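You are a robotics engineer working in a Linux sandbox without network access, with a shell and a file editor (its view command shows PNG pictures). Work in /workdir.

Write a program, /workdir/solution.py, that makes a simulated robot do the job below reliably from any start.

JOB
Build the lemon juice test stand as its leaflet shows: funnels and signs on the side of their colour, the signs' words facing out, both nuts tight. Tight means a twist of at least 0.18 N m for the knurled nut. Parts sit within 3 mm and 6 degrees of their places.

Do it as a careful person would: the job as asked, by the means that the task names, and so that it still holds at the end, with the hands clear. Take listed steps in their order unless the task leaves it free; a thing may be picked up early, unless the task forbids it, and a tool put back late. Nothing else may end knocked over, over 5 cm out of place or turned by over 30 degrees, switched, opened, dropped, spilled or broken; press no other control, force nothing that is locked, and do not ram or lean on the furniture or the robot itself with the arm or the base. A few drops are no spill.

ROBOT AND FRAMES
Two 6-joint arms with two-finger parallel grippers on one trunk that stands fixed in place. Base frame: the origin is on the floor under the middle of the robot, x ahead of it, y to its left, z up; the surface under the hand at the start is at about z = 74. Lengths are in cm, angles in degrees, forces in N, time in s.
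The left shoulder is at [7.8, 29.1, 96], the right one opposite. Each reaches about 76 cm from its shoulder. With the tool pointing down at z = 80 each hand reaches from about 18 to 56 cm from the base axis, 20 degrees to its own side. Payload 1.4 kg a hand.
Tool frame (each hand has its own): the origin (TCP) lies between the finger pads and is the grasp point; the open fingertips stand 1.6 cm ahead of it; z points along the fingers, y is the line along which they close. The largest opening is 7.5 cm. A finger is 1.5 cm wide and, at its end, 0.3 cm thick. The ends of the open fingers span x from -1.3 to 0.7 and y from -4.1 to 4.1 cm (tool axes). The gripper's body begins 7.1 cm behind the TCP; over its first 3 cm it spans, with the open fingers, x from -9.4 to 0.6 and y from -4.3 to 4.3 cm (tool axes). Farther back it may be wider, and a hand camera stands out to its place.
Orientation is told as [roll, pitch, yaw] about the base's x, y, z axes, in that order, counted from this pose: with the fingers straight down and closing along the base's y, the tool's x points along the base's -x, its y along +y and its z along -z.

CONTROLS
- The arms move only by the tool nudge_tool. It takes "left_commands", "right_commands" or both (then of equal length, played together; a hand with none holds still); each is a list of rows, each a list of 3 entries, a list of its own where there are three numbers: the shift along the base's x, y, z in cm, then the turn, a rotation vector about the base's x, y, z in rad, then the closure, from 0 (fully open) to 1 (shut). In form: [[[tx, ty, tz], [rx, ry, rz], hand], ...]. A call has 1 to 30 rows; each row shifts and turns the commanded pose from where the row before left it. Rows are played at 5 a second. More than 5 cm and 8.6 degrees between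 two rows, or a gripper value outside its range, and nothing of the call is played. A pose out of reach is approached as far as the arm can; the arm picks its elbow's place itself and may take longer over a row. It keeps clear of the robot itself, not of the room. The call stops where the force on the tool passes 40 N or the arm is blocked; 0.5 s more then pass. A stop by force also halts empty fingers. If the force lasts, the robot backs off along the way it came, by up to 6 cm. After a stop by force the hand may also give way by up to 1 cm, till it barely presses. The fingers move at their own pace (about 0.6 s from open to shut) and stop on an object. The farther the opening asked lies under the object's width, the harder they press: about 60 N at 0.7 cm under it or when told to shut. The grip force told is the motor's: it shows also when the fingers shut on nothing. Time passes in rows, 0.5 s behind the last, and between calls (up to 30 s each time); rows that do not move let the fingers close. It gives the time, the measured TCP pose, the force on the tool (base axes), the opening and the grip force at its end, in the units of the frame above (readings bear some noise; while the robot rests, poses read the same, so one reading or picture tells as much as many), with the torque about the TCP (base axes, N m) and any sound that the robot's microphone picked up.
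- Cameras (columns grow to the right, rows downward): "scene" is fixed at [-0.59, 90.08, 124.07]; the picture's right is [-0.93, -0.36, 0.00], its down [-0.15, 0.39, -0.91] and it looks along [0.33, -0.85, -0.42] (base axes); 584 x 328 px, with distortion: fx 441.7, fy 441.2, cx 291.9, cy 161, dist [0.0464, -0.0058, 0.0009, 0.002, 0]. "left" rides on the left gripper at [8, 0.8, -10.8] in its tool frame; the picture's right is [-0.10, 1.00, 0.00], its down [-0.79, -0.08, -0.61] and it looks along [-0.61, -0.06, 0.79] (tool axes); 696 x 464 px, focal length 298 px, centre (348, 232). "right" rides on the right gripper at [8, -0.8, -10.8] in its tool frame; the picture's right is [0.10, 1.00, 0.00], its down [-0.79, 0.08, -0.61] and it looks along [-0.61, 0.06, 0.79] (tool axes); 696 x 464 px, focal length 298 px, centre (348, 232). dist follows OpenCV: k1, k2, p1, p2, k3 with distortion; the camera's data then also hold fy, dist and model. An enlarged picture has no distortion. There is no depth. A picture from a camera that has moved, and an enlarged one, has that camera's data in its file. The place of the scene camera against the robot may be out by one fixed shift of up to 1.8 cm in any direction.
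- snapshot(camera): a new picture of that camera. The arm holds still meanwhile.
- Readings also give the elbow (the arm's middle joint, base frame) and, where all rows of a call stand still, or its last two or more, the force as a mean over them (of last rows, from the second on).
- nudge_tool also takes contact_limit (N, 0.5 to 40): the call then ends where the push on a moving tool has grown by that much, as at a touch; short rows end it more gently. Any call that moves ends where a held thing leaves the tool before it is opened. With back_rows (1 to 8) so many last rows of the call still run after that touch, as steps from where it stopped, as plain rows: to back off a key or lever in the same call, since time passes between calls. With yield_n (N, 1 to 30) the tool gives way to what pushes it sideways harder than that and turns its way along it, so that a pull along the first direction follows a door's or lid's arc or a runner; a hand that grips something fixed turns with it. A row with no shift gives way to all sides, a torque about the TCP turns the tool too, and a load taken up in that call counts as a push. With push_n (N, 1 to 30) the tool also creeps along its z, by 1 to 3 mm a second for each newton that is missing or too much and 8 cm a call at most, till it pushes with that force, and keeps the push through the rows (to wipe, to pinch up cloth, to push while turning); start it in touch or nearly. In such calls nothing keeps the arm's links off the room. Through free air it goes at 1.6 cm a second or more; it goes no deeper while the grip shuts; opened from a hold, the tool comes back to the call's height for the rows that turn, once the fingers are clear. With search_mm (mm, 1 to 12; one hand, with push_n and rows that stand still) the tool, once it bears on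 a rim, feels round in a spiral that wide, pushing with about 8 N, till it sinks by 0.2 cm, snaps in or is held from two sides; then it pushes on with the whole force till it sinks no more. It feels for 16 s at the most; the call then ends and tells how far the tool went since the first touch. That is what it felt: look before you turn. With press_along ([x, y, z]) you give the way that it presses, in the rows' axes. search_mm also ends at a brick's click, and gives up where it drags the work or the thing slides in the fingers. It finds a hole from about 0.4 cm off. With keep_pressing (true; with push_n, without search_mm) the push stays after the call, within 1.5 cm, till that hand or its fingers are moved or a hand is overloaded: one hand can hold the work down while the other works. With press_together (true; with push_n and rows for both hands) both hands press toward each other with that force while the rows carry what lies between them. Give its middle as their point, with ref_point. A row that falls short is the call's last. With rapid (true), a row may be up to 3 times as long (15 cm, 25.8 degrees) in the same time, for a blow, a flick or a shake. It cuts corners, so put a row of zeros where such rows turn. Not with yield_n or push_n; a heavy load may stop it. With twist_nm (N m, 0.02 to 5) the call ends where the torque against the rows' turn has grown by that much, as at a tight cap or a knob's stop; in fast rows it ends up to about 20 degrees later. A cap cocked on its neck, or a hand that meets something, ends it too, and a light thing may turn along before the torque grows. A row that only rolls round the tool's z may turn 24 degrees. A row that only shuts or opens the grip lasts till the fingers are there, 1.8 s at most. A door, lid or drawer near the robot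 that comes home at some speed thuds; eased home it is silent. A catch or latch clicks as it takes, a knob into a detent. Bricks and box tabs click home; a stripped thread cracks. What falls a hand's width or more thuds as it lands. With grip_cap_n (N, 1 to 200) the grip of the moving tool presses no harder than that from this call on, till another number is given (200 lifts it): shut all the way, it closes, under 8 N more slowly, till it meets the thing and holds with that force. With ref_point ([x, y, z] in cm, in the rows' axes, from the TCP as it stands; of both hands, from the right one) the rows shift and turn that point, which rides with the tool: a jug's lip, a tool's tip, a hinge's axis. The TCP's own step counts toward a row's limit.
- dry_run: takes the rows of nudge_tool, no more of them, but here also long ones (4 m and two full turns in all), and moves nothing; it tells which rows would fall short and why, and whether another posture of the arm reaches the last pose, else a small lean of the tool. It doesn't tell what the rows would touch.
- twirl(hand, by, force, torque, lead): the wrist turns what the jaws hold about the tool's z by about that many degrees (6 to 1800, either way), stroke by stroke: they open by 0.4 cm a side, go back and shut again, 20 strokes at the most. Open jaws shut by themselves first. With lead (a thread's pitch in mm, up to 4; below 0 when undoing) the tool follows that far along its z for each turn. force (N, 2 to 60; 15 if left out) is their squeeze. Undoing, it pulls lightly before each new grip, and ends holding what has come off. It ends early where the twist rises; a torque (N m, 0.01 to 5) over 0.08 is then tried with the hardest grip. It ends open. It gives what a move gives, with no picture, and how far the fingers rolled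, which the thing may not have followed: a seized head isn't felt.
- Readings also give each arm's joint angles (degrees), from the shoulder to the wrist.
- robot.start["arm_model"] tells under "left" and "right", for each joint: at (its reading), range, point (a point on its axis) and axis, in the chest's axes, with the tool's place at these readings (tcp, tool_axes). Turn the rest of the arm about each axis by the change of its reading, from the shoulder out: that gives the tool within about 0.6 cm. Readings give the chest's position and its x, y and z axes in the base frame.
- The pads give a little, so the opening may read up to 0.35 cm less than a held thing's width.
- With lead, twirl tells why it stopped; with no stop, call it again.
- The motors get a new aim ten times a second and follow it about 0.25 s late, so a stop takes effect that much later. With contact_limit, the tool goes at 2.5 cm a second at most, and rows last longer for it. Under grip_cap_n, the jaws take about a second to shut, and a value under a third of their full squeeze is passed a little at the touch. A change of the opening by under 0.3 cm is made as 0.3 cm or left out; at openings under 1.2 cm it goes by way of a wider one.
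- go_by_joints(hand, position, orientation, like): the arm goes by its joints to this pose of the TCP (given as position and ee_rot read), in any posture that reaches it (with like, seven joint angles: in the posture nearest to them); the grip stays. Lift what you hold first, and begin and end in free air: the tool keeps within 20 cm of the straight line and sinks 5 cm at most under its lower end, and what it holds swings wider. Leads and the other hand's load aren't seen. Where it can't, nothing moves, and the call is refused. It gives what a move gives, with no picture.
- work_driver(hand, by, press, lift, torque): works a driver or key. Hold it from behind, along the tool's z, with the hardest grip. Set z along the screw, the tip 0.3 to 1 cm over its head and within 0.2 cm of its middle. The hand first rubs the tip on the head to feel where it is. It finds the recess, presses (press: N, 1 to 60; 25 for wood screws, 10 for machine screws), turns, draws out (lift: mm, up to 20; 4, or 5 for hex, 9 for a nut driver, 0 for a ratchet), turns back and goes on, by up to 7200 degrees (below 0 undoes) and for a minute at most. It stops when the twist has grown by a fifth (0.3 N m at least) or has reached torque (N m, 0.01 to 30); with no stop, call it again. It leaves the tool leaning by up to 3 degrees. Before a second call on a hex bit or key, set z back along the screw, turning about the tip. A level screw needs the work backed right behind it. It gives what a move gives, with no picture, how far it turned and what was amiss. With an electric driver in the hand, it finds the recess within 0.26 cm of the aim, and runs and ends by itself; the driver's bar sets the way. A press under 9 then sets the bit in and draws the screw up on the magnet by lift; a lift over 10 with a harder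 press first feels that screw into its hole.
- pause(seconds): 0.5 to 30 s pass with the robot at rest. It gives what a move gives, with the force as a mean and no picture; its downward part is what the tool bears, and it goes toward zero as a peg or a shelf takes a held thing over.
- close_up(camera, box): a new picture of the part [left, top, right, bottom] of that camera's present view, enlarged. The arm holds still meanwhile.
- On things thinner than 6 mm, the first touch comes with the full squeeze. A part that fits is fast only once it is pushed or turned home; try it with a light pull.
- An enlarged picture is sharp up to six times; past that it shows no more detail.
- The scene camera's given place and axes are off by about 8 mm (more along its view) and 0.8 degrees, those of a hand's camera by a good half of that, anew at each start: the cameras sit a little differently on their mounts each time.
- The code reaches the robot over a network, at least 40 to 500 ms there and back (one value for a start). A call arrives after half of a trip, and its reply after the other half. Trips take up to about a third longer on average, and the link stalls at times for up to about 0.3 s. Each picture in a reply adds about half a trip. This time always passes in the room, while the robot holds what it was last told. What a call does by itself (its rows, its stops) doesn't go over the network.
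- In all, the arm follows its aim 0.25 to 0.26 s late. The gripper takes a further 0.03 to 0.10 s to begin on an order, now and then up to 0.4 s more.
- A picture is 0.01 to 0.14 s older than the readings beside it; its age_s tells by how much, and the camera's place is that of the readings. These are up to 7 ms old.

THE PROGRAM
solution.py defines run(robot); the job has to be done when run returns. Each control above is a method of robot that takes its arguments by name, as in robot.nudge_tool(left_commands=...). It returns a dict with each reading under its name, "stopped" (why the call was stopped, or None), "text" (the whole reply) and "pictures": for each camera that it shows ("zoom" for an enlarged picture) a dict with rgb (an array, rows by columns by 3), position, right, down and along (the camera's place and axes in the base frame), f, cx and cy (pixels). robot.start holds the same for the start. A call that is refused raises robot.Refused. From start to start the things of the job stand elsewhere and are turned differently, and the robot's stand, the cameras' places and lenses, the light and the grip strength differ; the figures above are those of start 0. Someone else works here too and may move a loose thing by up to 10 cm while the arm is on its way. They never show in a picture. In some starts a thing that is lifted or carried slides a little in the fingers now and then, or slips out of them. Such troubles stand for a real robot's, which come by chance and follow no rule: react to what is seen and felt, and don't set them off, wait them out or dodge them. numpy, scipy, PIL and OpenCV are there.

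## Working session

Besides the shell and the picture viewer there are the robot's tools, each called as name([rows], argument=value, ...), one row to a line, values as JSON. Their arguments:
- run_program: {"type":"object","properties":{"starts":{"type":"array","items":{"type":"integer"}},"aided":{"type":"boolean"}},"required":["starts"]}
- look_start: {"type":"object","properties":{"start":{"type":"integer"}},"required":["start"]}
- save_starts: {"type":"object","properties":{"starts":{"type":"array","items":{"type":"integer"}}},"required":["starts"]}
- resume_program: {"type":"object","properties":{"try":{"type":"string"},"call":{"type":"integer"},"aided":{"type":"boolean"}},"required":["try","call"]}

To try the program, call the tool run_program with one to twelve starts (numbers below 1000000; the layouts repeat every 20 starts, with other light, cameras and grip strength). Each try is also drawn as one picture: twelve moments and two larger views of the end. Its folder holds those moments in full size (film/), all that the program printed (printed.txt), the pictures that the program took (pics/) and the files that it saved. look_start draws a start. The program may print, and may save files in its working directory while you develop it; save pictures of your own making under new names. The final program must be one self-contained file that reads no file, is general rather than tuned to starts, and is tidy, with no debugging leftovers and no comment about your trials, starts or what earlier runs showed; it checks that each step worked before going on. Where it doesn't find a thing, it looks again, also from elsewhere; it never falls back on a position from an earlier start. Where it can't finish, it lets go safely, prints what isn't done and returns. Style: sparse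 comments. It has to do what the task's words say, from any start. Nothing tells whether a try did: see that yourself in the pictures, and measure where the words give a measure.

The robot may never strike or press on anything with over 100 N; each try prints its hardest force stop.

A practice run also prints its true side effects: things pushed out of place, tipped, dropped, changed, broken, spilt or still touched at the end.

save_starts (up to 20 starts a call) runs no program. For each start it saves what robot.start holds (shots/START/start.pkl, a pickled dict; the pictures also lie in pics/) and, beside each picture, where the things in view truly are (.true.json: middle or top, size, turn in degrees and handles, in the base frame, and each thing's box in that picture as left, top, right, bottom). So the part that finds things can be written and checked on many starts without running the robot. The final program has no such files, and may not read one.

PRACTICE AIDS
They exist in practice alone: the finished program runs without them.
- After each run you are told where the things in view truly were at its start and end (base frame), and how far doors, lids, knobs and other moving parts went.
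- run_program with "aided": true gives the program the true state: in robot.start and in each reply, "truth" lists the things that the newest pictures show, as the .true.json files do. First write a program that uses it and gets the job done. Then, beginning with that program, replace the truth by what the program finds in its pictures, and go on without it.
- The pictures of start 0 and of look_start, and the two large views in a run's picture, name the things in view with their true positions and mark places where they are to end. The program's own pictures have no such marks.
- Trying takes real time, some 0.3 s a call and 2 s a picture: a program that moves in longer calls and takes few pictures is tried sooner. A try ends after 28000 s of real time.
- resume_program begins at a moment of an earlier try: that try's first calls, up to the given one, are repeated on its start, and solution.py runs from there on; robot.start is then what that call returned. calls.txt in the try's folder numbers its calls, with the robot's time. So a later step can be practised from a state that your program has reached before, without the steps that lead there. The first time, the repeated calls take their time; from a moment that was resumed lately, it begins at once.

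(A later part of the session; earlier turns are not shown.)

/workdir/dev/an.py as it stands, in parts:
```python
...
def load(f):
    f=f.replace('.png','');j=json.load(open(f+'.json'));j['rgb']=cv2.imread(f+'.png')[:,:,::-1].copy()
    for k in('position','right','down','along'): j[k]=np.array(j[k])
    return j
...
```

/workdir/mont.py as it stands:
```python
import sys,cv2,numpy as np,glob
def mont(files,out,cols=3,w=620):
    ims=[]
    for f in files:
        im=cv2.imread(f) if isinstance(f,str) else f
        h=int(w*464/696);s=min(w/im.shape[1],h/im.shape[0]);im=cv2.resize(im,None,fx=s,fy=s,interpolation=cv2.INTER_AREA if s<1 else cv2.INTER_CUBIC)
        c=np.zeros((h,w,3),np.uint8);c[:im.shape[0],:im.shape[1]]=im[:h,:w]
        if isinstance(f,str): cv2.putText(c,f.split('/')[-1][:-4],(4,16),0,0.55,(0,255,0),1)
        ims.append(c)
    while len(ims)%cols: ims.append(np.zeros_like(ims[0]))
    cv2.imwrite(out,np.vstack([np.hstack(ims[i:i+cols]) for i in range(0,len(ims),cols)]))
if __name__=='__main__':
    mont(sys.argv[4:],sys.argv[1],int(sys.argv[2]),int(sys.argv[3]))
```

run_program(starts=[61,62], aided=true)

```text
start 61: the program ran to its end; ended at 2304 s after 847 calls; force stops 0; side effects: jt sieve1 was dropped, not set down; jt bridge was dropped, not set down; jt nut0 was dropped, not set down; picture: runs/042_start61/film.png
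truly, at the start (base frame, cm): marble slab middle [44.3, -4.1, 75.1], turned -87.0 degrees; funnel bridge middle [28.2, -7.0, 74.6], turned -89.0 degrees; square post middle [49.5, 25.7, 81.4], turned -102.0 degrees; test glass middle [56.4, -1.3, 77.8], turned 109.0 degrees; blue sign middle [42.1, 19.1, 77.7], turned -102.0 degrees; blue funnel middle [55.5, -44.3, 76.7], turned 89.0 degrees; pip sieve middle [38.8, -25.3, 75.6], turned -91.0 degrees; reamer cone middle [25.4, -30.7, 76.7], turned -48.0 degrees; square post middle [47.9, 18.7, 81.4], turned -102.0 degrees; test glass middle [48.9, 37.4, 77.8], turned -65.0 degrees; red sign middle [44.0, 27.7, 77.7], turned -102.0 degrees; red funnel middle [50.8, -26.5, 76.7], turned 85.0 degrees; pip sieve middle [41.3, -38.9, 75.6], turned -85.0 degrees; reamer cone middle [28.9, -43.0, 76.7], turned -43.0 degrees; knurled nut middle [55.3, 7.1, 74.8], turned 172.0 degrees; knurled nut middle [33.4, 12.8, 74.8], turned 47.0 degrees
truly, at the end (base frame, cm): marble slab middle [44.3, -4.2, 75.1], turned -87.0 degrees; funnel bridge middle [28.1, -8.9, 74.6], turned -106.0 degrees; square post middle [31.7, 25.8, 74.9], turned 169.0 degrees; test glass middle [37.4, -37.1, 77.8], turned 157.0 degrees; blue sign middle [50.1, 17.1, 77.7], turned -142.0 degrees; blue funnel middle [55.0, -42.4, 76.7], turned 45.0 degrees; pip sieve middle [38.8, -25.3, 75.6], turned -91.0 degrees; reamer cone middle [25.4, -30.7, 76.7], turned -48.0 degrees; square post middle [22.6, 36.2, 74.9], turned 4.0 degrees; test glass middle [48.9, 37.4, 77.8], turned -65.0 degrees; red sign middle [57.1, 22.6, 77.7], turned -142.0 degrees; red funnel middle [50.8, -26.5, 76.7], turned 85.0 degrees; pip sieve middle [37.5, 39.7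, 75.6], turned -72.0 degrees; reamer cone middle [28.8, -40.3, 76.7], turned -126.0 degrees; knurled nut middle [51.1, 50.9, 74.8], turned -20.0 degrees; knurled nut middle [33.4, 12.8, 74.8], turned 47.0 degrees
truly, parts that move: right fridge door turns from 0 (shut) to 100 (open) degrees: 0 at the start, 0 to 0 on the way, 0 at the end

start 62: the program ran to its end; ended at 1705 s after 640 calls; force stops 0; side effects: none; picture: runs/042_start62/film.png
truly, at the start (base frame, cm): marble slab middle [47.9, 8.8, 75.1], turned -94.0 degrees; funnel bridge middle [32.6, 8.6, 74.6], turned -101.0 degrees; square post middle [49.1, 39.5, 81.4], turned -84.0 degrees; test glass middle [22.8, 22.5, 77.8], turned 170.0 degrees; blue sign middle [44.2, 30.9, 77.7], turned -84.0 degrees; blue funnel middle [63.2, -26.7, 76.7], turned 7.0 degrees; pip sieve middle [39.8, -14.0, 75.6], turned -93.0 degrees; reamer cone middle [29.7, -19.7, 76.7], turned 104.0 degrees; square post middle [49.9, 32.4, 81.4], turned -84.0 degrees; test glass middle [59.0, 50.7, 77.8], turned 119.0 degrees; red sign middle [43.3, 39.7, 77.7], turned -84.0 degrees; red funnel middle [51.6, -12.6, 76.7], turned -93.0 degrees; pip sieve middle [40.3, -30.6, 75.6], turned 64.0 degrees; reamer cone middle [26.3, -28.1, 76.7], turned -52.0 degrees; knurled nut middle [22.8, 14.8, 74.8], turned -20.0 degrees; knurled nut middle [30.7, 26.9, 74.8], turned -155.0 degrees
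truly, at the end (base frame, cm): marble slab middle [47.9, 8.8, 75.1], turned -94.0 degrees; funnel bridge middle [31.2, 21.1, 75.8], turned -134.0 degrees; square post middle [49.1, 39.5, 81.4], turned -84.0 degrees; test glass middle [22.8, 22.5, 77.8], turned 170.0 degrees; blue sign middle [44.7, 19.9, 77.5], turned -94.0 degrees; blue funnel middle [63.2, -26.7, 76.7], turned 7.0 degrees; pip sieve middle [44.2, -17.0, 75.6], turned -101.0 degrees; reamer cone middle [29.7, -19.7, 76.7], turned 104.0 degrees; square post middle [59.5, -32.3, 74.9], turned 70.0 degrees; test glass middle [28.8, 35.1, 77.8], turned -128.0 degrees; red sign middle [43.3, 39.7, 77.7], turned -84.0 degrees; red funnel middle [29.1, 46.7, 76.7], turned -94.0 degrees; pip sieve middle [40.3, -30.6, 75.6], turned 64.0 degrees; reamer cone middle [27.8, -35.3, 76.7], turned 158.0 degrees; knurled nut middle [30.9, -37.3, 74.8], turned -169.0 degrees; knurled nut middle [30.5, 26.7, 74.8], turned -154.0 degrees
```

```bash
cd /workdir && for s in 61 62; do echo == $s; grep -a "TUMBLE\|FOUND\|RESCUE\|TROUBLE\|found again\|STOP\|words\|Error\|DROP" runs/042_start$s/say.txt | cut -c1-220; done
```

```text
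== 61
TUMBLE 64 nut 77 [35.69 25.84 84.74]
    found again nut 1.21 [35.2  31.77 75.13] 90
FOUND 78 nut [35.2  31.77 75.13] 90 -64 True true ([34.4, 31.9, 75.2], 90, -64.0)
    TROUBLE the fingers missed the nut
    TROUBLE no free way for the arm
    TROUBLE no free way for the arm
    TROUBLE no free way for the arm
    TROUBLE no free way for the arm
    TROUBLE no free way for the arm
    TROUBLE no free way for the arm
    TROUBLE no free way for the arm
    TROUBLE no free way for the arm
    TROUBLE no free way for the arm
    TROUBLE no free way for the arm
RESCUE nut FAILED 103 12 steps
TUMBLE 119 cone 107 [29.64 36.69 88.52]
    found again cone 1.45 [29.11 25.19 75.89] 103
    found again red sign 1.19 [58.19 22.31 77.7 ] 0
    words [ 0.07  0.37  0.07 -0.6 ]
    found again post 0.76 [60.81 17.41 79.34] 180
    found again nut 1.08 [52.11 50.71 75.17] 176
FOUND 172 cone [29.11 25.19 75.89] 103 -112 False true ([28.2, 25.4, 76.1], 104, -124.0)
RESCUE cone ok 3 ([28.8, -40.3, 76.7], 0, -126.0)
TUMBLE 219 sieve 100 [59.13  9.28 88.44]
    found again sieve 1.2 [54.94  2.15 75.87] 154
    found again blue sign 1.12 [51.15 16.84 77.5 ] 170
    words [-0.18  0.07  0.35  0.07]
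FOUND 246 sieve [54.94  2.15 75.87] 154 89 True true ([53.9, 2.6, 75.7], 153, -90.0)
    TROUBLE the fingers missed the sieve
    TROUBLE the fingers missed the sieve
RESCUE sieve ok 5 ([37.5, 39.7, 75.6], 0, -72.0)
    TROUBLE the fingers missed the blue funnel
    TROUBLE the blue funnel is not where it was
    found again blue funnel 1.22 [ 58.9  -42.78  76.93] 59
TUMBLE 348 blue funnel 34 [ 53.56 -42.73  80.05]
    found again blue funnel 1.18 [ 56.54 -41.24  76.73] 59
    found again glass 1.22 [58.54 -7.54 76.16] 89
FOUND 375 blue funnel [ 56.54 -41.24  76.73] 59 96 True true ([56.5, -40.9, 76.4], 59, 97.0)
RESCUE blue funnel ok 2 ([55.0, -42.4, 76.7], 0, 45.0)
TUMBLE 410 post 101 [29.58 31.41 83.94]
    found again post 0.63 [32.11 24.8  75.61] 92
    found again post 0.71 [32.14 23.46 75.25] 93
    found again post 0.65 [55.19 12.84 80.64] 179
    found again post 0.66 [55.03 12.99 83.09] 179
    found again post 0.68 [55.16 12.93 80.75] 171
    found again post 0.65 [55.15 12.89 81.05] 180
    found again post 0.79 [55.05 12.99 81.43] 180
FOUND 504 post [55.05 12.99 81.43] 180 47 True true ([54.1, 13.3, 81.4], 0, -142.0)
    TROUBLE the post is not where it was
    found again post 0.75 [55.27 13.05 82.27] 179
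    TROUBLE the post is not where it was
    found again post 0.76 [55.39 13.04 80.12] 178
    TROUBLE the post can't be made out in the other hand
    TROUBLE the post has not stayed where it was put
    found again post 0.65 [32.58 24.94 74.74] 92
    found again post 0.62 [32.82 25.52 74.76] 84
    found again post 0.7 [32.56 25.38 75.16] 93
    found again post 0.63 [32.12 23.4  74.93] 90
    found again post 0.59 [32.06 25.09 76.98] 115
RESCUE post FAILED 657 the post is not to be found
TUMBLE 672 glass 79 [61.21  1.08 83.65]
    found again glass 1.21 [ 61.57 -11.75  76.01] 87
FOUND 686 glass [ 61.57 -11.75  76.01] 87 -35 True true ([60.8, -11.3, 76.0], 88, 133.0)
    TROUBLE the glass has not stayed where it was put
    found again glass 1.13 [40.89 26.6  75.9 ] 88
    found again post 0.68 [32.19 25.08 75.25] 84
    found again post 0.59 [32.32 25.53 75.24] 90
    found again post 0.3 [ 54.02 -21.26  81.2 ] 133
    found again post 0.87 [32.4  25.41 74.92] 92
RESCUE glass ok 6 ([37.4, -37.1, 77.8], 0, 157.0)
FOUND 822 blue sign [51.15 16.84 77.5 ] 10 -143 True true ([50.1, 17.1, 77.7], 10, -142.0)
RESCUE blue sign FAILED 822 no grasp gets the blue sign to its place
TUMBLE 834 bridge 34 [ 29.89 -10.61  88.81]
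    found again bridge 1.24 [28.69 -9.05 74.89] 0
FOUND 847 bridge [28.69 -9.05 74.89] 0 -106 True true ([28.1, -8.9, 74.6], 0, -106.0)
RESCUE bridge stands
== 62
TUMBLE 60 nut 71 [ 33.73 -40.63  83.94]
    found again nut 1.09 [ 35.19 -38.55  75.23] 178
FOUND 75 nut [ 35.19 -38.55  75.23] 178 177 True true ([36.6, -38.1, 74.8], 180, 47.0)
    TROUBLE the fingers missed the nut
    TROUBLE the fingers missed the nut
    TROUBLE the fingers missed the nut
    TROUBLE the fingers missed the nut
    TROUBLE the fingers missed the nut
    TROUBLE the fingers missed the nut
    TROUBLE the fingers missed the nut
    TROUBLE the fingers missed the nut
    TROUBLE the fingers missed the nut
    TROUBLE the fingers missed the nut
    TROUBLE the fingers missed the nut
RESCUE nut FAILED 248 12 steps
TUMBLE 266 cone 92 [35.7  31.95 89.89]
    found again cone 1.28 [36.22 28.78 76.15] 104
FOUND 281 cone [36.22 28.78 76.15] 104 158 False true ([37.2, 28.8, 76.2], 104, -21.0)
RESCUE cone ok 3 ([27.8, -35.3, 76.7], 0, 158.0)
    TROUBLE the sieve is not where it was
    found again sieve 1.28 [ 43.05 -17.28  74.93] 179
    found again nut 1.26 [ 29.66 -37.65  74.88] 0
FOUND 342 sieve [ 43.05 -17.28  74.93] 179 54 True true ([44.2, -17.0, 75.6], 0, -101.0)
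RESCUE sieve FAILED 342 no grasp gets the sieve to its place
TUMBLE 357 red funnel 68 [ 53.05 -37.65  81.82]
    found again red funnel 1.18 [ 54.1  -42.69  76.85] 59
FOUND 370 red funnel [ 54.1  -42.69  76.85] 59 -3 True true ([54.6, -42.8, 76.4], 59, -3.0)
RESCUE red funnel ok 3 ([29.1, 46.7, 76.7], 0, -94.0)
TUMBLE 422 post 95 [ 48.1  -33.85  88.98]
    found again post 0.69 [ 58.2  -32.62  75.16] 90
    found again post 1.1 [ 58.4  -32.77  75.09] 90
FOUND 449 post [ 58.4  -32.77  75.09] 90 -100 True true ([59.5, -32.3, 74.9], 90, 70.0)
RESCUE post FAILED 449 no grasp gets the post to its place
TUMBLE 465 glass 63 [33.65 37.93 81.31]
    found again glass 1.26 [30.79 31.7  75.9 ] 87
FOUND 479 glass [30.79 31.7  75.9 ] 87 -9 True true ([31.7, 31.7, 76.0], 88, -18.0)
RESCUE glass ok 2 ([28.8, 35.1, 77.8], 0, -128.0)
    words [-0.96  0.07 -0.18  0.07]
    words [ 0.07 -1.    0.07 -0.18]
TUMBLE 511 blue sign 32 [ 28.1  -13.16  86.66]
    found again blue sign 1.48 [24.76 -6.08 75.06] 109
    words [ 0.07 -0.06  0.07  0.  ]
FOUND 525 blue sign [24.76 -6.08 75.06] 109 -50 False true ([26.1, -5.7, 74.9], 71, 130.0)
    words [0.07 0.   0.07 0.  ]
    words [-0.19  0.07  0.27  0.07]
RESCUE blue sign ok 5 ([44.5, 19.9, 77.5], 0, -94.0)
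TUMBLE 627 bridge 31 [34.02 14.22 85.4 ]
    found again bridge 1.4 [30.18 20.99 75.81] 0
FOUND 640 bridge [30.18 20.99 75.81] 0 45 True true ([31.2, 21.1, 75.8], 175, -134.0)
RESCUE bridge stands
```

View /workdir/runs/042_start61/film.png

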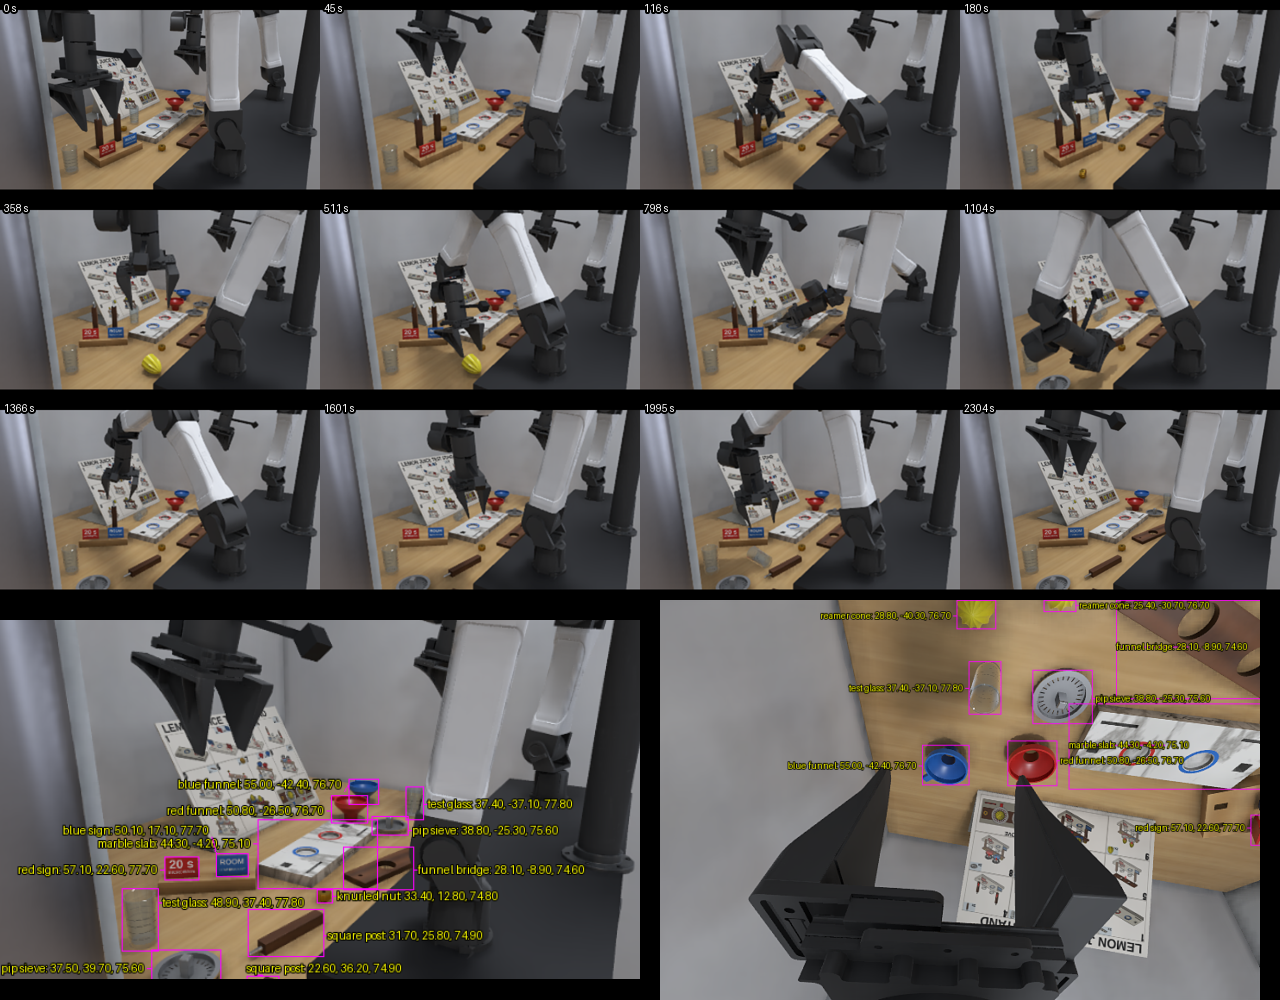

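```bash
cd /workdir && awk '/^TUMBLE 64/,/^TUMBLE 119/' runs/042_start61/say.txt | cut -c1-200 | grep -av "like\|^    see .* 0\.[0-3]" | head -90; grep -a "^stock" runs/042_start61/say.txt | cut -c1-700
```

```text
TUMBLE 64 nut 77 [35.69 25.84 84.74]
    see nut 0.54 0.4 250 [-0.28 -0.04 -0.01 -2.46 -9.69 -1.56]
    see nut 0.59 0.53 229 [-0.01 -0.03 -0.28  1.76 -3.89  1.57]
    found again nut 1.21 [35.2  31.77 75.13] 90
    TRUE [('knurled nut', [34.4, 31.9, 75.2], -64.0, 90), ('knurled nut', [33.4, 12.8, 74.8], 47.0, 0)]
    CHECK red sign False 0.93 0.89 65 40
    CHECK blue sign False 0.93 0.9 69 40
    CHECK post False 0.66 0.61 74 44
    CHECK post False 0.69 0.6 74 43
    CHECK nut False 0.72 0.64 83 35
    CHECK nut False 0.53 0.48 85 34
    CHECK glass False 0.41 0.38 157 42
FOUND 78 nut [35.2  31.77 75.13] 90 -64 True true ([34.4, 31.9, 75.2], 90, -64.0)
CK 77 found_nut 187.8 99 32
187.8 78 nut [('pick', 'left', 105, [35.92, 32.12])), ('air', 'right', 0, [37.4 ,  0.63])), ('seat', 'right', 0, [ 34. , -33.5]))]
    came [ 0.13  0.15  0.06  0.23 -0.2  -0.11]
     trim 3 [ 0.13  0.15  0.09  0.08 -0.26 -0.02]
    width 2.52
    held nut 0.85 0.7 64 [-0.23  0.    0.32 -0.06  2.8   0.14] SLID
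    held nut 0.86 0.81 64 [-0.01 -0.    0.01  0.01 -0.03  0.03] 
235.1 90 nut [('air', 'right', 7, [37.49,  0.59])), ('seat', 'right', 7, [ 34. , -33.5]))]
    held nut 0.88 0.82 64 [-0.01  0.    0.01 -0.02 -0.03  0.02] 
    offered 0.91 0.72 70 [-0.32  0.25  0.2  -0.14  0.3   0.52]
    came [-0.02 -0.04 -0.04 -0.11  0.05  0.26]
    offered 0.85 0.73 74 [ 0.14 -0.25 -0.09  0.2  -0.25 -0.25]
    came [ 0.37 -0.3   0.   -0.07  0.03 -0.59]
    offered 0.88 0.74 70 [-0.11  0.21 -0.07  0.04 -0.11 -0.2 ]
    came [ 0.05 -0.08 -0.03 -0.16  0.03 -0.12]
    width 3.52
    TROUBLE the fingers missed the nut
271.2 103 nut [('air', 'right', 7, [37.35,  0.72])), ('seat', 'right', 7, [ 34. , -33.5]))]
    TROUBLE no free way for the arm
271.2 103 nut [('air', 'right', 7, [37.59,  0.54])), ('seat', 'right', 7, [ 34. , -33.5]))]
    TROUBLE no free way for the arm
271.2 103 nut [('air', 'right', 7, [37.23,  0.76])), ('seat', 'right', 7, [ 34. , -33.5]))]
    TROUBLE no free way for the arm
271.2 103 nut [('air', 'right', 7, [37.33,  0.67])), ('seat', 'right', 7, [ 34. , -33.5]))]
    TROUBLE no free way for the arm
271.2 103 nut [('air', 'right', 7, [37.14,  0.79])), ('seat', 'right', 7, [ 34. , -33.5]))]
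    TROUBLE no free way for the arm
271.2 103 nut [('air', 'right', 7, [37.51,  0.54])), ('seat', 'right', 7, [ 34. , -33.5]))]
    TROUBLE no free way for the arm
271.2 103 nut [('air', 'right', 7, [37.04,  0.78])), ('seat', 'right', 7, [ 34. , -33.5]))]
    TROUBLE no free way for the arm
271.2 103 nut [('air', 'right', 7, [37.49,  0.59])), ('seat', 'right', 7, [ 34. , -33.5]))]
    TROUBLE no free way for the arm
271.2 103 nut [('air', 'right', 7, [37.35,  0.72])), ('seat', 'right', 7, [ 34. , -33.5]))]
    TROUBLE no free way for the arm
271.2 103 nut [('air', 'right', 7, [37.59,  0.54])), ('seat', 'right', 7, [ 34. , -33.5]))]
    TROUBLE no free way for the arm
RESCUE nut FAILED 103 12 steps
   SOUND 105 heard: thud
305.5 106 cone [('pick', 'right', 0, [ 29.3 , -43.32])), ('seat', 'right', 0, [ 34. , -33.5]))]
    came [ 0.29 -0.22  0.02 -0.42 -0.21 -0.21]
     trim 1 [ 0.06 -0.06  0.12  0.03  0.33 -0.21]
    width 4.68
    held cone 0.89 0.84 118 [-0.05 -0.02  0.07  0.57 -0.15 -0.05] 
    held cone 0.89 0.82 118 [ 0.   -0.    0.01  0.05  0.12 -0.02] 
   SOUND 118 heard: thud
TUMBLE 119 cone 107 [29.64 36.69 88.52]
stock [ 20.   91.5 -59.   51. ] [('slab', [45.04, -4.44]), -87), ('bridge', [28.81, -7.21]), 90), ('red funnel', [ 50.57, -26.78]), 85), ('blue funnel', [ 55.02, -44.7 ]), 88), ('cone', [ 25.87, -30.94]), 11), ('cone', [ 29.3 , -43.32]), -14), ('rack', [47.  , 22.42]), -103), ('red sign', [44.88, 27.4 ]), -103), ('blue sign', [42.97, 18.81]), -103), ('post', [50.37, 25.36]), -103), ('post', [48.8 , 18.33]), -103), ('sieve', [ 41.81, -39.29]), 0), ('sieve', [ 39.37, -25.59]), 0), ('nut', [34.21, 12.58]), 0), ('nut', [56.16,  6.63]), 0), ('glass', [57.32, -1.59]), 0), ('glass', [49.77, 37.24]), 0)]
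```

```bash
cd /workdir && cat dev/lab.py | head -130; cat show.py; cat /tmp/q1.py
```

```text
import sys,glob,os,pickle,time
sys.path.insert(0,'/workdir')
for _f in sorted(glob.glob('/workdir/src/*.py')): exec(compile(open(_f).read(),_f,'exec'))
from mont import mont
from lay import things
np.set_printoptions(precision=2,suppress=True,linewidth=200)
class Fake: pass
def rundir(n,s=None): return glob.glob(f'/workdir/runs/{int(n):03d}_start{"*" if s is None else s}')[0]
def survey_data(d,cal=True):
    r=Fake();r.start=pickle.load(open(d+'/log.pkl','rb'))[0][2];room=Room(r);A={a.name:a for a in room.arms};V=[]
    for p in pickle.load(open(d+'/views.pkl','rb')):
        a=A[p['arm']];a.q=a.command=p['posture'];V.append(View(p,a,[]))
    def repose():
        for v in V: T=v.arm.tool_at(v.posture);v.set_pose(T@v.arm.camera_mount());v.hands=hand_solids(T,7.5)
    repose()
    if os.path.exists(d+'/cal.pkl'): S,F=pickle.load(open(d+'/cal.pkl','rb'))
    else:
        S=[(i,v.inverse@f.pose) for i,v in enumerate(V[:18]) for f in [slab_in(v)] if f];F={a.name:fingers_in([v for v in V if v.arm is a]) for a in room.arms}
        pickle.dump((S,F),open(d+'/cal.pkl','wb'))
    S=[(V[i],T) for i,T in S];F={A[k]:f for k,f in F.items()}
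    slab=calibrate(room.arms,S,F);repose()
    return room,V,S,F,slab
def overlay(view,shape,T,E=None,size=420,pad=15,col=(0,255,0)):
    if E is None:
        eye=apply(inv(T),view.eye);E=shape.outline(eye)
        for s in shape.solids: E=E[~s.hides(eye,E[:,:3],-.04)]
    u=view.project(apply(T,E[:,:3]));lo=u.min(0)-pad;hi=u.max(0)+pad;k=min(size*1.5/(hi-lo)[0],size/(hi-lo)[1]);c=(lo+hi)/2
    o=np.array([size*.75,size/2])-c*k
    im=cv2.warpAffine((255*(view.rgb[:,:,::-1]/255.)**.75).astype(np.uint8),np.array([[k,0,o[0]],[0,k,o[1]]]),(int(size*1.5),size),flags=cv2.INTER_CUBIC)
    for p in u*k+o: cv2.circle(im,(int(p[0]*16),int(p[1]*16)),14,col,-1,cv2.LINE_AA,4)
    return im
KIND={'marble slab':'slab','funnel bridge':'bridge','square post':'post','test glass':'glass','knurled nut':'nut','pip sieve':'sieve','reamer cone':'cone','post holder':'rack'}
def true_parts(i,slab=None,T=None):
    out=[]
    for t in (T or things(i%20)):
        n=t['name'];k=KIND.get(n) or n.split()[1];P=standing(t['centre'][0],t['centre'][1],t['foot_top_z'][0],t['yaw'])
        if k=='funnel': P=P@shift(y=.95)
        out.append(Part(k,P,None if n in KIND else n.split()[0]))
    if slab is not None:
        D=slab@inv([p for p in out if p.kind=='slab'][0].pose)
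        for p in out: p.pose=D@p.pose
    return out
import io
def fits(d):
    class U(pickle.Unpickler):
        def persistent_load(s,p): return None if p[0]=='r' else globals()[p[1]] if p[0]=='c' else SHAPES[p[1]]
    f=open(d+'/fits.pkl','rb');out=[]
    while True:
        try: out.append(U(f).load())
        except EOFError: return out
def ck(d,call):
    class U(pickle.Unpickler):
        def persistent_load(s,p): return None if p[0]=='r' else globals()[p[1]] if p[0]=='c' else SHAPES[p[1]]
    return U(open(glob.glob(f'{d}/ck_{call:04d}_*')[0],'rb')).load()
def view_of(d,v):
    V=View.__new__(View);f=f'{d}/p{v["call"]}.png'
    V.rgb=cv2.imread(f)[:,:,::-1].copy();V.size=np.array(V.rgb.shape[1::-1]);V.f=v['f'];V.centre=v['centre'];V.set_pose(v['pose']);V.hands=[(Solid(c),T) for c,T in v['hands']];V.call=v['call'];return V
def refit(d,F,**k): return Fit(SHAPES[F['kind']],F['guess'],k.pop('spread',F['spread']),[view_of(d,v) for v in F['views']],[(Solid(c),T) for c,T in F['others']],**k)
def show(d,calls,out='v/a.png',cols=3,w=620):
    """pictures with the visible edge samples of all fits made on them"""
    FS=fits(d);ims=[]
    for c in calls:
        im=None
        for F in FS:
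            for v in F['views']:
                if v['call']!=c: continue
                V=view_of(d,v)
                if im is None: im=cv2.resize((255*(V.rgb[:,:,::-1]/255.)**.75).astype(np.uint8),None,fx=1.5,fy=1.5,interpolation=cv2.INTER_CUBIC)
                f=Fit.__new__(Fit);f.shape=SHAPES[F['kind']];f.views=[V];f.blockers=[[(Solid(c_),T) for c_,T in F['others']]+V.hands]
                E=f.samples(F['pose'])[0]
                for p in (V.project(apply(F['pose'],E[:,:3]))+.5)*1.5-.5: cv2.circle(im,(int(p[0]*16),int(p[1]*16)),30,(0,255,0) if F['match']>.3 else (255,0,255),-1,cv2.LINE_AA,4)
        if im is None: im=cv2.imread(f'{d}/p{c}.png')
        cv2.putText(im,str(c),(5,30),0,1,(0,255,255),2);ims.append(im)
    mont(ims,out,cols,w)
def dims(make,p0,recs,sig=.1,iters=5,widths=(.2,.15,.1,.07,.05),loose=1.):
    """recs: (dir, fit record). Joint Gauss-Newton on the shape's parameters and all poses."""
    names=list(p0);p=np.array([p0[n] for n in names],float);p_0=p.copy();mk=lambda p:make(**dict(zip(names,p)))
    D=[]
    for d,F in recs:
        f=Fit.__new__(Fit);f.views=[view_of(d,v) for v in F['views']][-1:];f.guess=F['pose'];f.spread=F['spread']*loose;f.images=[v.smooth() for v in f.views]
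        f.blockers=[[(Solid(c),T) for c,T in F['others']]+v.hands for v in f.views];f.z=np.zeros(6);D.append(f)
    for width in widths:
      for rep in range(2):
        S=mk(p);Sp=[mk(p+1e-3*e) for e in np.eye(len(p))];H=np.eye(len(p))/sig**2;g=-(p-p_0)/sig**2;keep=[];ms=[]
        for f in D:
            v=f.views[0];poses=f.pose_at(f.z+np.vstack([np.zeros(6),1e-3*np.eye(6)]));T=poses[0];eye=apply(inv(T),v.eye);E=S.outline(eye);m=np.ones(len(E),bool)
            for so in S.solids: m&=~so.hides(eye,E[:,:3],-.04)
            P=apply(T,E[:,:3]);m&=v.inside(v.project(P),5)&v.sees(P,f.blockers[0],-.1)
            u,n=f.across(v,poses,E[m]);sc=v.scale(T[:3,3]);reach=max(width*sc,2);off,w=f.nearest_edges(f.images[0],u[0],n[0],reach);noise=np.hypot(.5,.015*sc)
            A=((u[1:]-u[0])*n[0]).sum(-1).T/1e-3/noise;b=off/noise
            B=np.array([((v.project(apply(T,o[m,:3]))-u[0])*n[0]).sum(-1)/1e-3/noise if len(o)==len(m) else 0*b for o in (s.outline(eye) for s in Sp)]).T
            w2=.3*w/(1+(b/(reach/noise/2.5))**2);Haa=A.T@(A*w2[:,None])+np.eye(6);Hab=A.T@(B*w2[:,None]);ga=A.T@(w2*b)-f.z;K=np.linalg.inv(Haa)
            H+=B.T@(B*w2[:,None])-Hab.T@K@Hab;g+=B.T@(w2*b)-Hab.T@K@ga;keep.append((K,Hab,ga));ms.append(np.mean(w*np.exp(-.5*(b/1.5)**2)))
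        dp=np.linalg.solve(H,g);p=p+dp
        for f,(K,Hab,ga) in zip(D,keep): f.z=f.z+K@(ga-Hab@dp)
    print({n:(round(float(x),3),round(float(s),3)) for n,x,s in zip(names,p,np.sqrt(np.diag(np.linalg.inv(H))))},np.array(ms))
    return mk(p),D
def recs(kind,runs,least=.3):
    return [(rundir(*(r if isinstance(r,tuple) else (r,))),F) for r in runs for F in fits(rundir(*(r if isinstance(r,tuple) else (r,)))) if F['kind']==kind and F['match']>least]
def show_dims(S,D,idx,cols=3):
    mont([overlay(D[i].views[0],S,D[i].pose_at(D[i].z)) for i in idx],'v/a.png',cols,620)
def motion_log(d,room=None):
    """per nudge call and arm: (call, arm, commands, q before, q after)"""
    L=pickle.load(open(d+'/log.pkl','rb'));k=next(i for i,l in enumerate(L) if l)
    if room is None: r=Fake();r.start=L[k][2];room=Room(r)
    out=[]
    for i,(name,kw,r) in list(enumerate(L))[k+1:] if not k else [(i,L[i]) for i in range(k+1,len(L))]:
        if name!='nudge_tool' or 'refused' in r: continue
        for a in room.arms:
            rows=kw.get(a.name+'_commands')
            if rows:
                T=forward(a.side,a.command);C=[a.command]
                for t,w,_ in rows: T=moved(T,np.r_[t,np.degrees(w)]);C.append(inverse(a.side,T))
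                q0=a.q.copy();a.command=C[-1];a.read(r,r['stopped']);out.append((i,a,np.array(C),q0,a.q.copy()))
    return out
def bench(d):
    """room with calibrated arms, survey views, slab pose"""
    L=pickle.load(open(d+'/log.pkl','rb'));n=int(sorted(glob.glob(d+'/ck_*survey*'))[0].split('ck_')[1][:4]);old=ck(d,n)
    r=Fake();r.start=L[0][2];room=Room(r);V=[];A={a.name:a for a in room.arms}
    for a,o in zip(room.arms,old.arms): a.errors=o.errors
    for i,(name,kw,rep) in enumerate(L[:n+1]):
        if 'left_joint angles' in rep:
            for a in room.arms: a.read(rep,None)
        if name=='snapshot':
            a=A[kw['camera']];p=dict(rep['pictures'][a.name]);p['rgb']=cv2.imread(f'{d}/p{i}.png')[:,:,::-1].copy();v=View(p,a,hand_solids(a.tool,7.5));v.call=i;V.append(v)
    for a in room.arms: a.wood=wood_of([v for v in V if v.arm is a])
    return room,V,old.parts[0].pose
exec(open('/workdir/dev/lab.py').read())
a=sys.argv[1].split(':');d=rundir(*a);calls=[int(c) for c in sys.argv[2:]]
show(d,calls,cols=min(len(calls),2 if len(calls)<=4 else 3),w=900 if len(calls)<=4 else 620)
import pickle,sys,numpy as np
np.set_printoptions(precision=2,suppress=True,linewidth=200)
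L=pickle.load(open(f'/workdir/runs/{sys.argv[1]}/log.pkl','rb'))
a,b=int(sys.argv[2]),int(sys.argv[3]);h=sys.argv[4] if len(sys.argv)>4 else 'left'
for i in range(a,min(b,len(L))):
    n,kw,r=L[i]
    rows=kw.get(h+'_commands')
    print(i,n,len(rows) if rows else '', r.get(h+'_joint angles'),r.get(h+'_position'),r.get(h+'_contact_force'),r.get('stopped'))
    if rows and len(rows)<=3: print('     ',[(np.round(x[0],2).tolist(),np.degrees(x[1]).round(1).tolist()) for x in rows])
```

```bash
cd /workdir && python3 show.py 42:61 82 86 91 94 96 98 2>&1 | tail -3; ls runs/042_start61/p{8,9}?.png runs/042_start61/p10?.png; awk '/^TUMBLE 119/,/^TUMBLE 219/' runs/042_start61/say.txt | cut -c1-200 | grep -av "like\|^    see " | head -50
```

```text
    h=int(w*464/696);s=min(w/im.shape[1],h/im.shape[0]);im=cv2.resize(im,None,fx=s,fy=s,interpolation=cv2.INTER_AREA if s<1 else cv2.INTER_CUBIC)
                             ^^^^^^^^
AttributeError: 'NoneType' object has no attribute 'shape'
runs/042_start61/p107.png
runs/042_start61/p87.png
runs/042_start61/p89.png
runs/042_start61/p92.png
runs/042_start61/p94.png
runs/042_start61/p96.png
runs/042_start61/p98.png
TUMBLE 119 cone 107 [29.64 36.69 88.52]
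    found again cone 1.45 [29.11 25.19 75.89] 103
    TRUE [('reamer cone', [28.2, 25.4, 76.1], -124.0, 104)]
    CHECK cone False 0.76 0.62 127 36
    CHECK red sign False 0.03 0.02 69 43
    found again red sign 1.19 [58.19 22.31 77.7 ] 0
    TRUE [('blue sign', [50.2, 17.2, 77.7], -142.0, 10), ('red sign', [57.1, 22.6, 77.7], -142.0, 10)]
    words [ 0.07  0.37  0.07 -0.6 ]
    CHECK post False 0.18 0.14 62 50
    found again post 0.76 [60.81 17.41 79.34] 180
    TRUE [('square post', [59.8, 17.7, 81.4], -142.0, 0), ('square post', [54.1, 13.3, 81.4], -142.0, 0), ('post holder', [55.3, 17.7, 75.2], -142.0, 0)]
    CHECK nut False 0.67 0.63 84 44
    CHECK nut False 0.05 0.04 85 38
    found again nut 1.08 [52.11 50.71 75.17] 176
    TRUE [('knurled nut', [51.1, 50.9, 74.8], -20.0, 180), ('knurled nut', [33.4, 12.8, 74.8], 47.0, 0)]
    CHECK glass False 0.44 0.41 154 47
FOUND 172 cone [29.11 25.19 75.89] 103 -112 False true ([28.2, 25.4, 76.1], 104, -124.0)
CK 171 found_cone 498.5 303 125
498.5 172 cone [('pick', 'left', 118, [31.61, 24.52])), ('air', 'right', 0, [32.15,  2.3 ])), ('seat', 'right', 0, [ 29.5, -41. ]))]
    came [ 0.18  0.16 -0.04 -0.11 -0.06  0.43]
     trim 3 [ 0.01 -0.04  0.02 -0.98  0.43  0.81]
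    width 4.72
    held cone 0.86 0.74 98 [-0.02  0.01 -0.01 -0.11 -0.28  0.12] 
    held cone 0.85 0.75 98 [-0.   -0.    0.   -0.04 -0.07  0.  ] 
523.5 183 cone [('air', 'right', 0, [32.15,  2.3 ])), ('seat', 'right', 0, [ 29.5, -41. ]))]
    held cone 0.82 0.64 98 [-0.    0.    0.   -0.07 -0.04  0.02] 
    offered 0.91 0.83 117 [ 0.16 -0.2   0.46  0.65 -0.03  0.43]
    came [ 0.11 -0.09  0.09  0.32  0.02  0.08]
    offered 0.91 0.83 112 [ 0.12 -0.07 -0.02 -0.02  0.04 -0.17]
    came [-0.06 -0.05 -0.02  0.14 -0.04  0.12]
    offered 0.9 0.83 107 [ 0.11 -0.08  0.03 -0.07 -0.06 -0.15]
    came [ 0.13 -0.16 -0.1  -0.22  0.1   0.17]
    width 4.66
    held cone 0.93 0.89 123 [-0.1  -0.01 -0.03  0.03  0.04 -0.29] 
558.7 197 cone [('seat', 'right', 0, [ 29.5, -41. ]))]
    held cone 0.9 0.84 123 [ 0.01 -0.   -0.    0.01  0.08 -0.06] 
    set [-0.27  0.24  0.15  0.36  0.37  0.01]
RESCUE cone ok 3 ([28.8, -40.3, 76.7], 0, -126.0)
587.2 207 sieve [('pick', 'right', 7, [ 41.81, -39.29])), ('seat', 'right', 7, [ 41.5, -39.5]))]
    came [ 0.22 -0.32  0.13 -0.55 -0.35 -0.19]
     trim 1 [ 0.12 -0.02  0.18  0.4  -0.17 -0.12]
    width 1.24
    held sieve 0.87 0.83 112 [-0.   -0.02  0.06  0.17  0.04 -0.11] 
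    held sieve 0.85 0.8 112 [-0.    0.    0.   -0.01 -0.02 -0.03] 
TUMBLE 219 sieve 100 [59.13  9.28 88.44]
```

```bash
cd /workdir && cat > dev/mv.py <<'E'
"""when things truly moved: python3 dev/mv.py RUN_startS name"""
import pickle,sys,numpy as np
L=pickle.load(open(f'/workdir/runs/{sys.argv[1]}/log.pkl','rb'));last=None
for i,l in enumerate(L):
    if l and l[2].get('truth'):
        t=[(t['centre'],t['yaw'],t['tilt']) for t in l[2]['truth'] if sys.argv[2] in t['name']]
        if t and t!=last: print(i,l[0],l[2].get('time_s'),t);last=t
E
python3 dev/mv.py 042_start61 holder; python3 /tmp/q1.py 042_start61 99 122 left | grep -v "^     "|cut -c1-170;  python3 show.py 42:61 87 92 94 98
```

```text
3 snapshot None [([46.0, 22.8, 75.2], -102.0, 0)]
122 nudge_tool 357.5 [([55.3, 17.7, 75.2], -142.0, 0)]
544 nudge_tool 1492.2 [([55.2, 17.6, 75.2], -142.0, 0)]
99 nudge_tool  [29.1, -5.3, 0.0, 146.8, -40.8, 63.5, 105.9] [35.34, 0.86, 104.26] [0.3, 1.0, 2.5] None
100 nudge_tool  [29.0, -5.3, 0.0, 146.8, -41.0, 63.5, 105.9] [35.36, 0.9, 104.27] [0.4, 2.8, 2.0] None
101 nudge_tool  [29.0, -5.3, 0.0, 146.8, -41.0, 63.5, 105.9] [35.36, 0.9, 104.27] [0.2, 0.6, 2.1] None
102 nudge_tool  [29.0, -5.3, 0.0, 146.9, -41.0, 63.5, 105.9] [35.35, 0.89, 104.24] [-0.8, 0.5, 1.3] None
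103 nudge_tool 30 [-2.3, -4.5, 0.0, 108.8, 42.8, 81.8, 22.4] [40.7, 27.38, 100.08] [-5.1, -1.7, -5.1] None
104 nudge_tool 12 [-16.2, -4.4, 0.0, 91.5, 80.8, 90.0, -16.0] [29.71, 38.19, 105.15] [-3.7, -2.0, -4.4] None
105 nudge_tool 1 [-16.3, -4.4, 0.0, 91.4, 80.8, 90.2, -16.3] [29.73, 38.26, 105.19] [-2.9, -1.9, -3.6] None
106 nudge_tool  [-16.3, -4.3, 0.0, 91.3, 80.8, 90.2, -16.3] [29.76, 38.3, 105.24] [-1.7, -1.7, -3.5] None
107 close_up  None None None None
108 nudge_tool  [-16.4, -4.3, 0.0, 91.2, 80.8, 90.2, -16.3] [29.78, 38.32, 105.27] [-3.1, -1.2, -3.5] None
109 nudge_tool  [-16.4, -4.3, 0.0, 91.2, 80.8, 90.2, -16.3] [29.78, 38.33, 105.28] [-3.2, -1.5, -4.3] None
110 nudge_tool  [-16.4, -4.3, 0.0, 91.2, 80.8, 90.2, -16.3] [29.78, 38.33, 105.29] [-3.0, -1.8, -3.7] None
111 nudge_tool  [-16.4, -4.3, 0.0, 91.1, 80.8, 90.2, -16.3] [29.79, 38.34, 105.3] [-2.8, -2.0, -3.6] None
112 close_up  None None None None
113 nudge_tool  [-16.4, -4.3, 0.0, 91.1, 80.8, 90.2, -16.3] [29.8, 38.35, 105.32] [-2.4, -0.9, -2.3] None
114 close_up  None None None None
115 nudge_tool  [-16.4, -4.3, 0.0, 91.0, 80.8, 90.2, -16.4] [29.83, 38.38, 105.35] [-1.8, -1.0, -1.9] None
116 nudge_tool  [-16.4, -4.2, 0.0, 90.9, 80.9, 90.3, -16.4] [29.84, 38.4, 105.38] [-2.0, -1.0, -2.1] None
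117 nudge_tool  [-16.4, -4.2, 0.0, 90.8, 80.9, 90.3, -16.4] [29.85, 38.41, 105.39] [-1.4, -0.9, -3.1] None
118 nudge_tool  [-16.5, -4.2, 0.0, 90.8, 80.9, 90.3, -16.4] [29.85, 38.42, 105.4] [-2.0, -1.3, -1.9] None
119 nudge_tool  [-16.5, -4.2, 0.0, 90.8, 80.9, 90.3, -16.4] [29.83, 38.4, 105.42] [-2.1, -0.1, -2.4] None
120 nudge_tool  [-16.5, -4.2, 0.0, 90.7, 80.9, 90.3, -16.4] [29.84, 38.42, 105.44] [-1.2, -1.3, -1.7] None
121 nudge_tool  [-16.5, -4.2, 0.0, 90.7, 80.9, 90.3, -16.4] [29.85, 38.43, 105.45] [-0.4, -0.5, -2.2] None
```

```bash
cd /workdir && python3 /tmp/q1.py 042_start61 76 99 left | grep -v "^     "|cut -c1-170; ls runs/042_start61/film; cat runs/042_start61/printed.txt | head
```

```text
76 nudge_tool 12 [-0.4, -1.6, 0.0, 123.6, 44.1, 93.6, 43.6] [33.99, 28.23, 90.28] [-5.0, 1.4, -0.1] None
77 close_up  None None None None
78 nudge_tool 15 [-21.0, 39.2, 0.0, 101.9, 55.8, 67.0, 1.1] [34.42, 33.88, 80.75] [-5.4, -3.3, -0.3] None
79 close_up  None None None None
80 nudge_tool 11 [-18.4, 41.3, 0.0, 108.8, 44.2, 66.2, 4.4] [33.86, 31.86, 76.89] [0.2, 2.3, 4.0] None
81 nudge_tool 1 [-18.4, 41.3, 0.0, 108.8, 44.3, 66.2, 4.4] [33.86, 31.88, 76.91] [-1.8, 0.3, 0.7] None
82 nudge_tool 3 [-18.4, 41.3, 0.0, 108.7, 44.3, 66.3, 4.4] [33.87, 31.88, 76.91] [-1.7, 0.8, -0.3] None
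83 nudge_tool 3 [-18.4, 41.2, 0.0, 108.8, 44.3, 66.3, 4.4] [33.87, 31.9, 76.91] [0.5, -0.3, -1.0] None
84 nudge_tool 3 [-18.3, 41.2, 0.0, 108.7, 44.3, 66.4, 4.4] [33.87, 31.89, 76.9] [-0.3, -0.3, -1.3] None
85 nudge_tool 3 [-18.3, 41.2, 0.0, 108.7, 44.3, 66.4, 4.4] [33.88, 31.9, 76.9] [0.4, 0.1, -0.9] None
86 nudge_tool 1 [-18.3, 41.2, 0.0, 108.7, 44.3, 66.4, 4.4] [33.88, 31.9, 76.91] [0.4, 0.6, 0.2] None
87 close_up  None None None None
88 nudge_tool 7 [-18.3, 37.2, 0.0, 108.2, 48.2, 66.4, 4.4] [34.08, 31.94, 79.45] [-0.8, 0.4, -3.8] None
89 close_up  None None None None
90 nudge_tool 30 [20.1, -3.6, 0.0, 134.2, -11.7, 64.3, 85.3] [40.29, 5.61, 100.74] [5.2, -1.4, 0.0] None
91 nudge_tool 10 [28.9, -5.5, 0.0, 146.5, -40.4, 63.6, 105.8] [35.43, 0.91, 104.46] [0.3, 0.5, 3.7] None
92 close_up  None None None None
93 nudge_tool  [29.0, -5.4, 0.0, 146.6, -40.7, 63.6, 105.8] [35.38, 0.89, 104.41] [0.2, 0.7, 3.0] None
94 close_up  None None None None
95 nudge_tool  [29.0, -5.4, 0.0, 146.7, -40.7, 63.6, 105.8] [35.36, 0.89, 104.35] [0.6, 1.7, 2.4] None
96 close_up  None None None None
97 nudge_tool  [29.1, -5.3, 0.0, 146.7, -40.8, 63.5, 105.9] [35.34, 0.88, 104.31] [-0.5, 1.2, 2.8] None
98 close_up  None None None None
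00_0s.png
01_45s.png
02_116s.png
03_180s.png
04_358s.png
05_511s.png
06_798s.png
07_1104s.png
08_1366s.png
09_1601s.png
10_1995s.png
11_2304s.png
```

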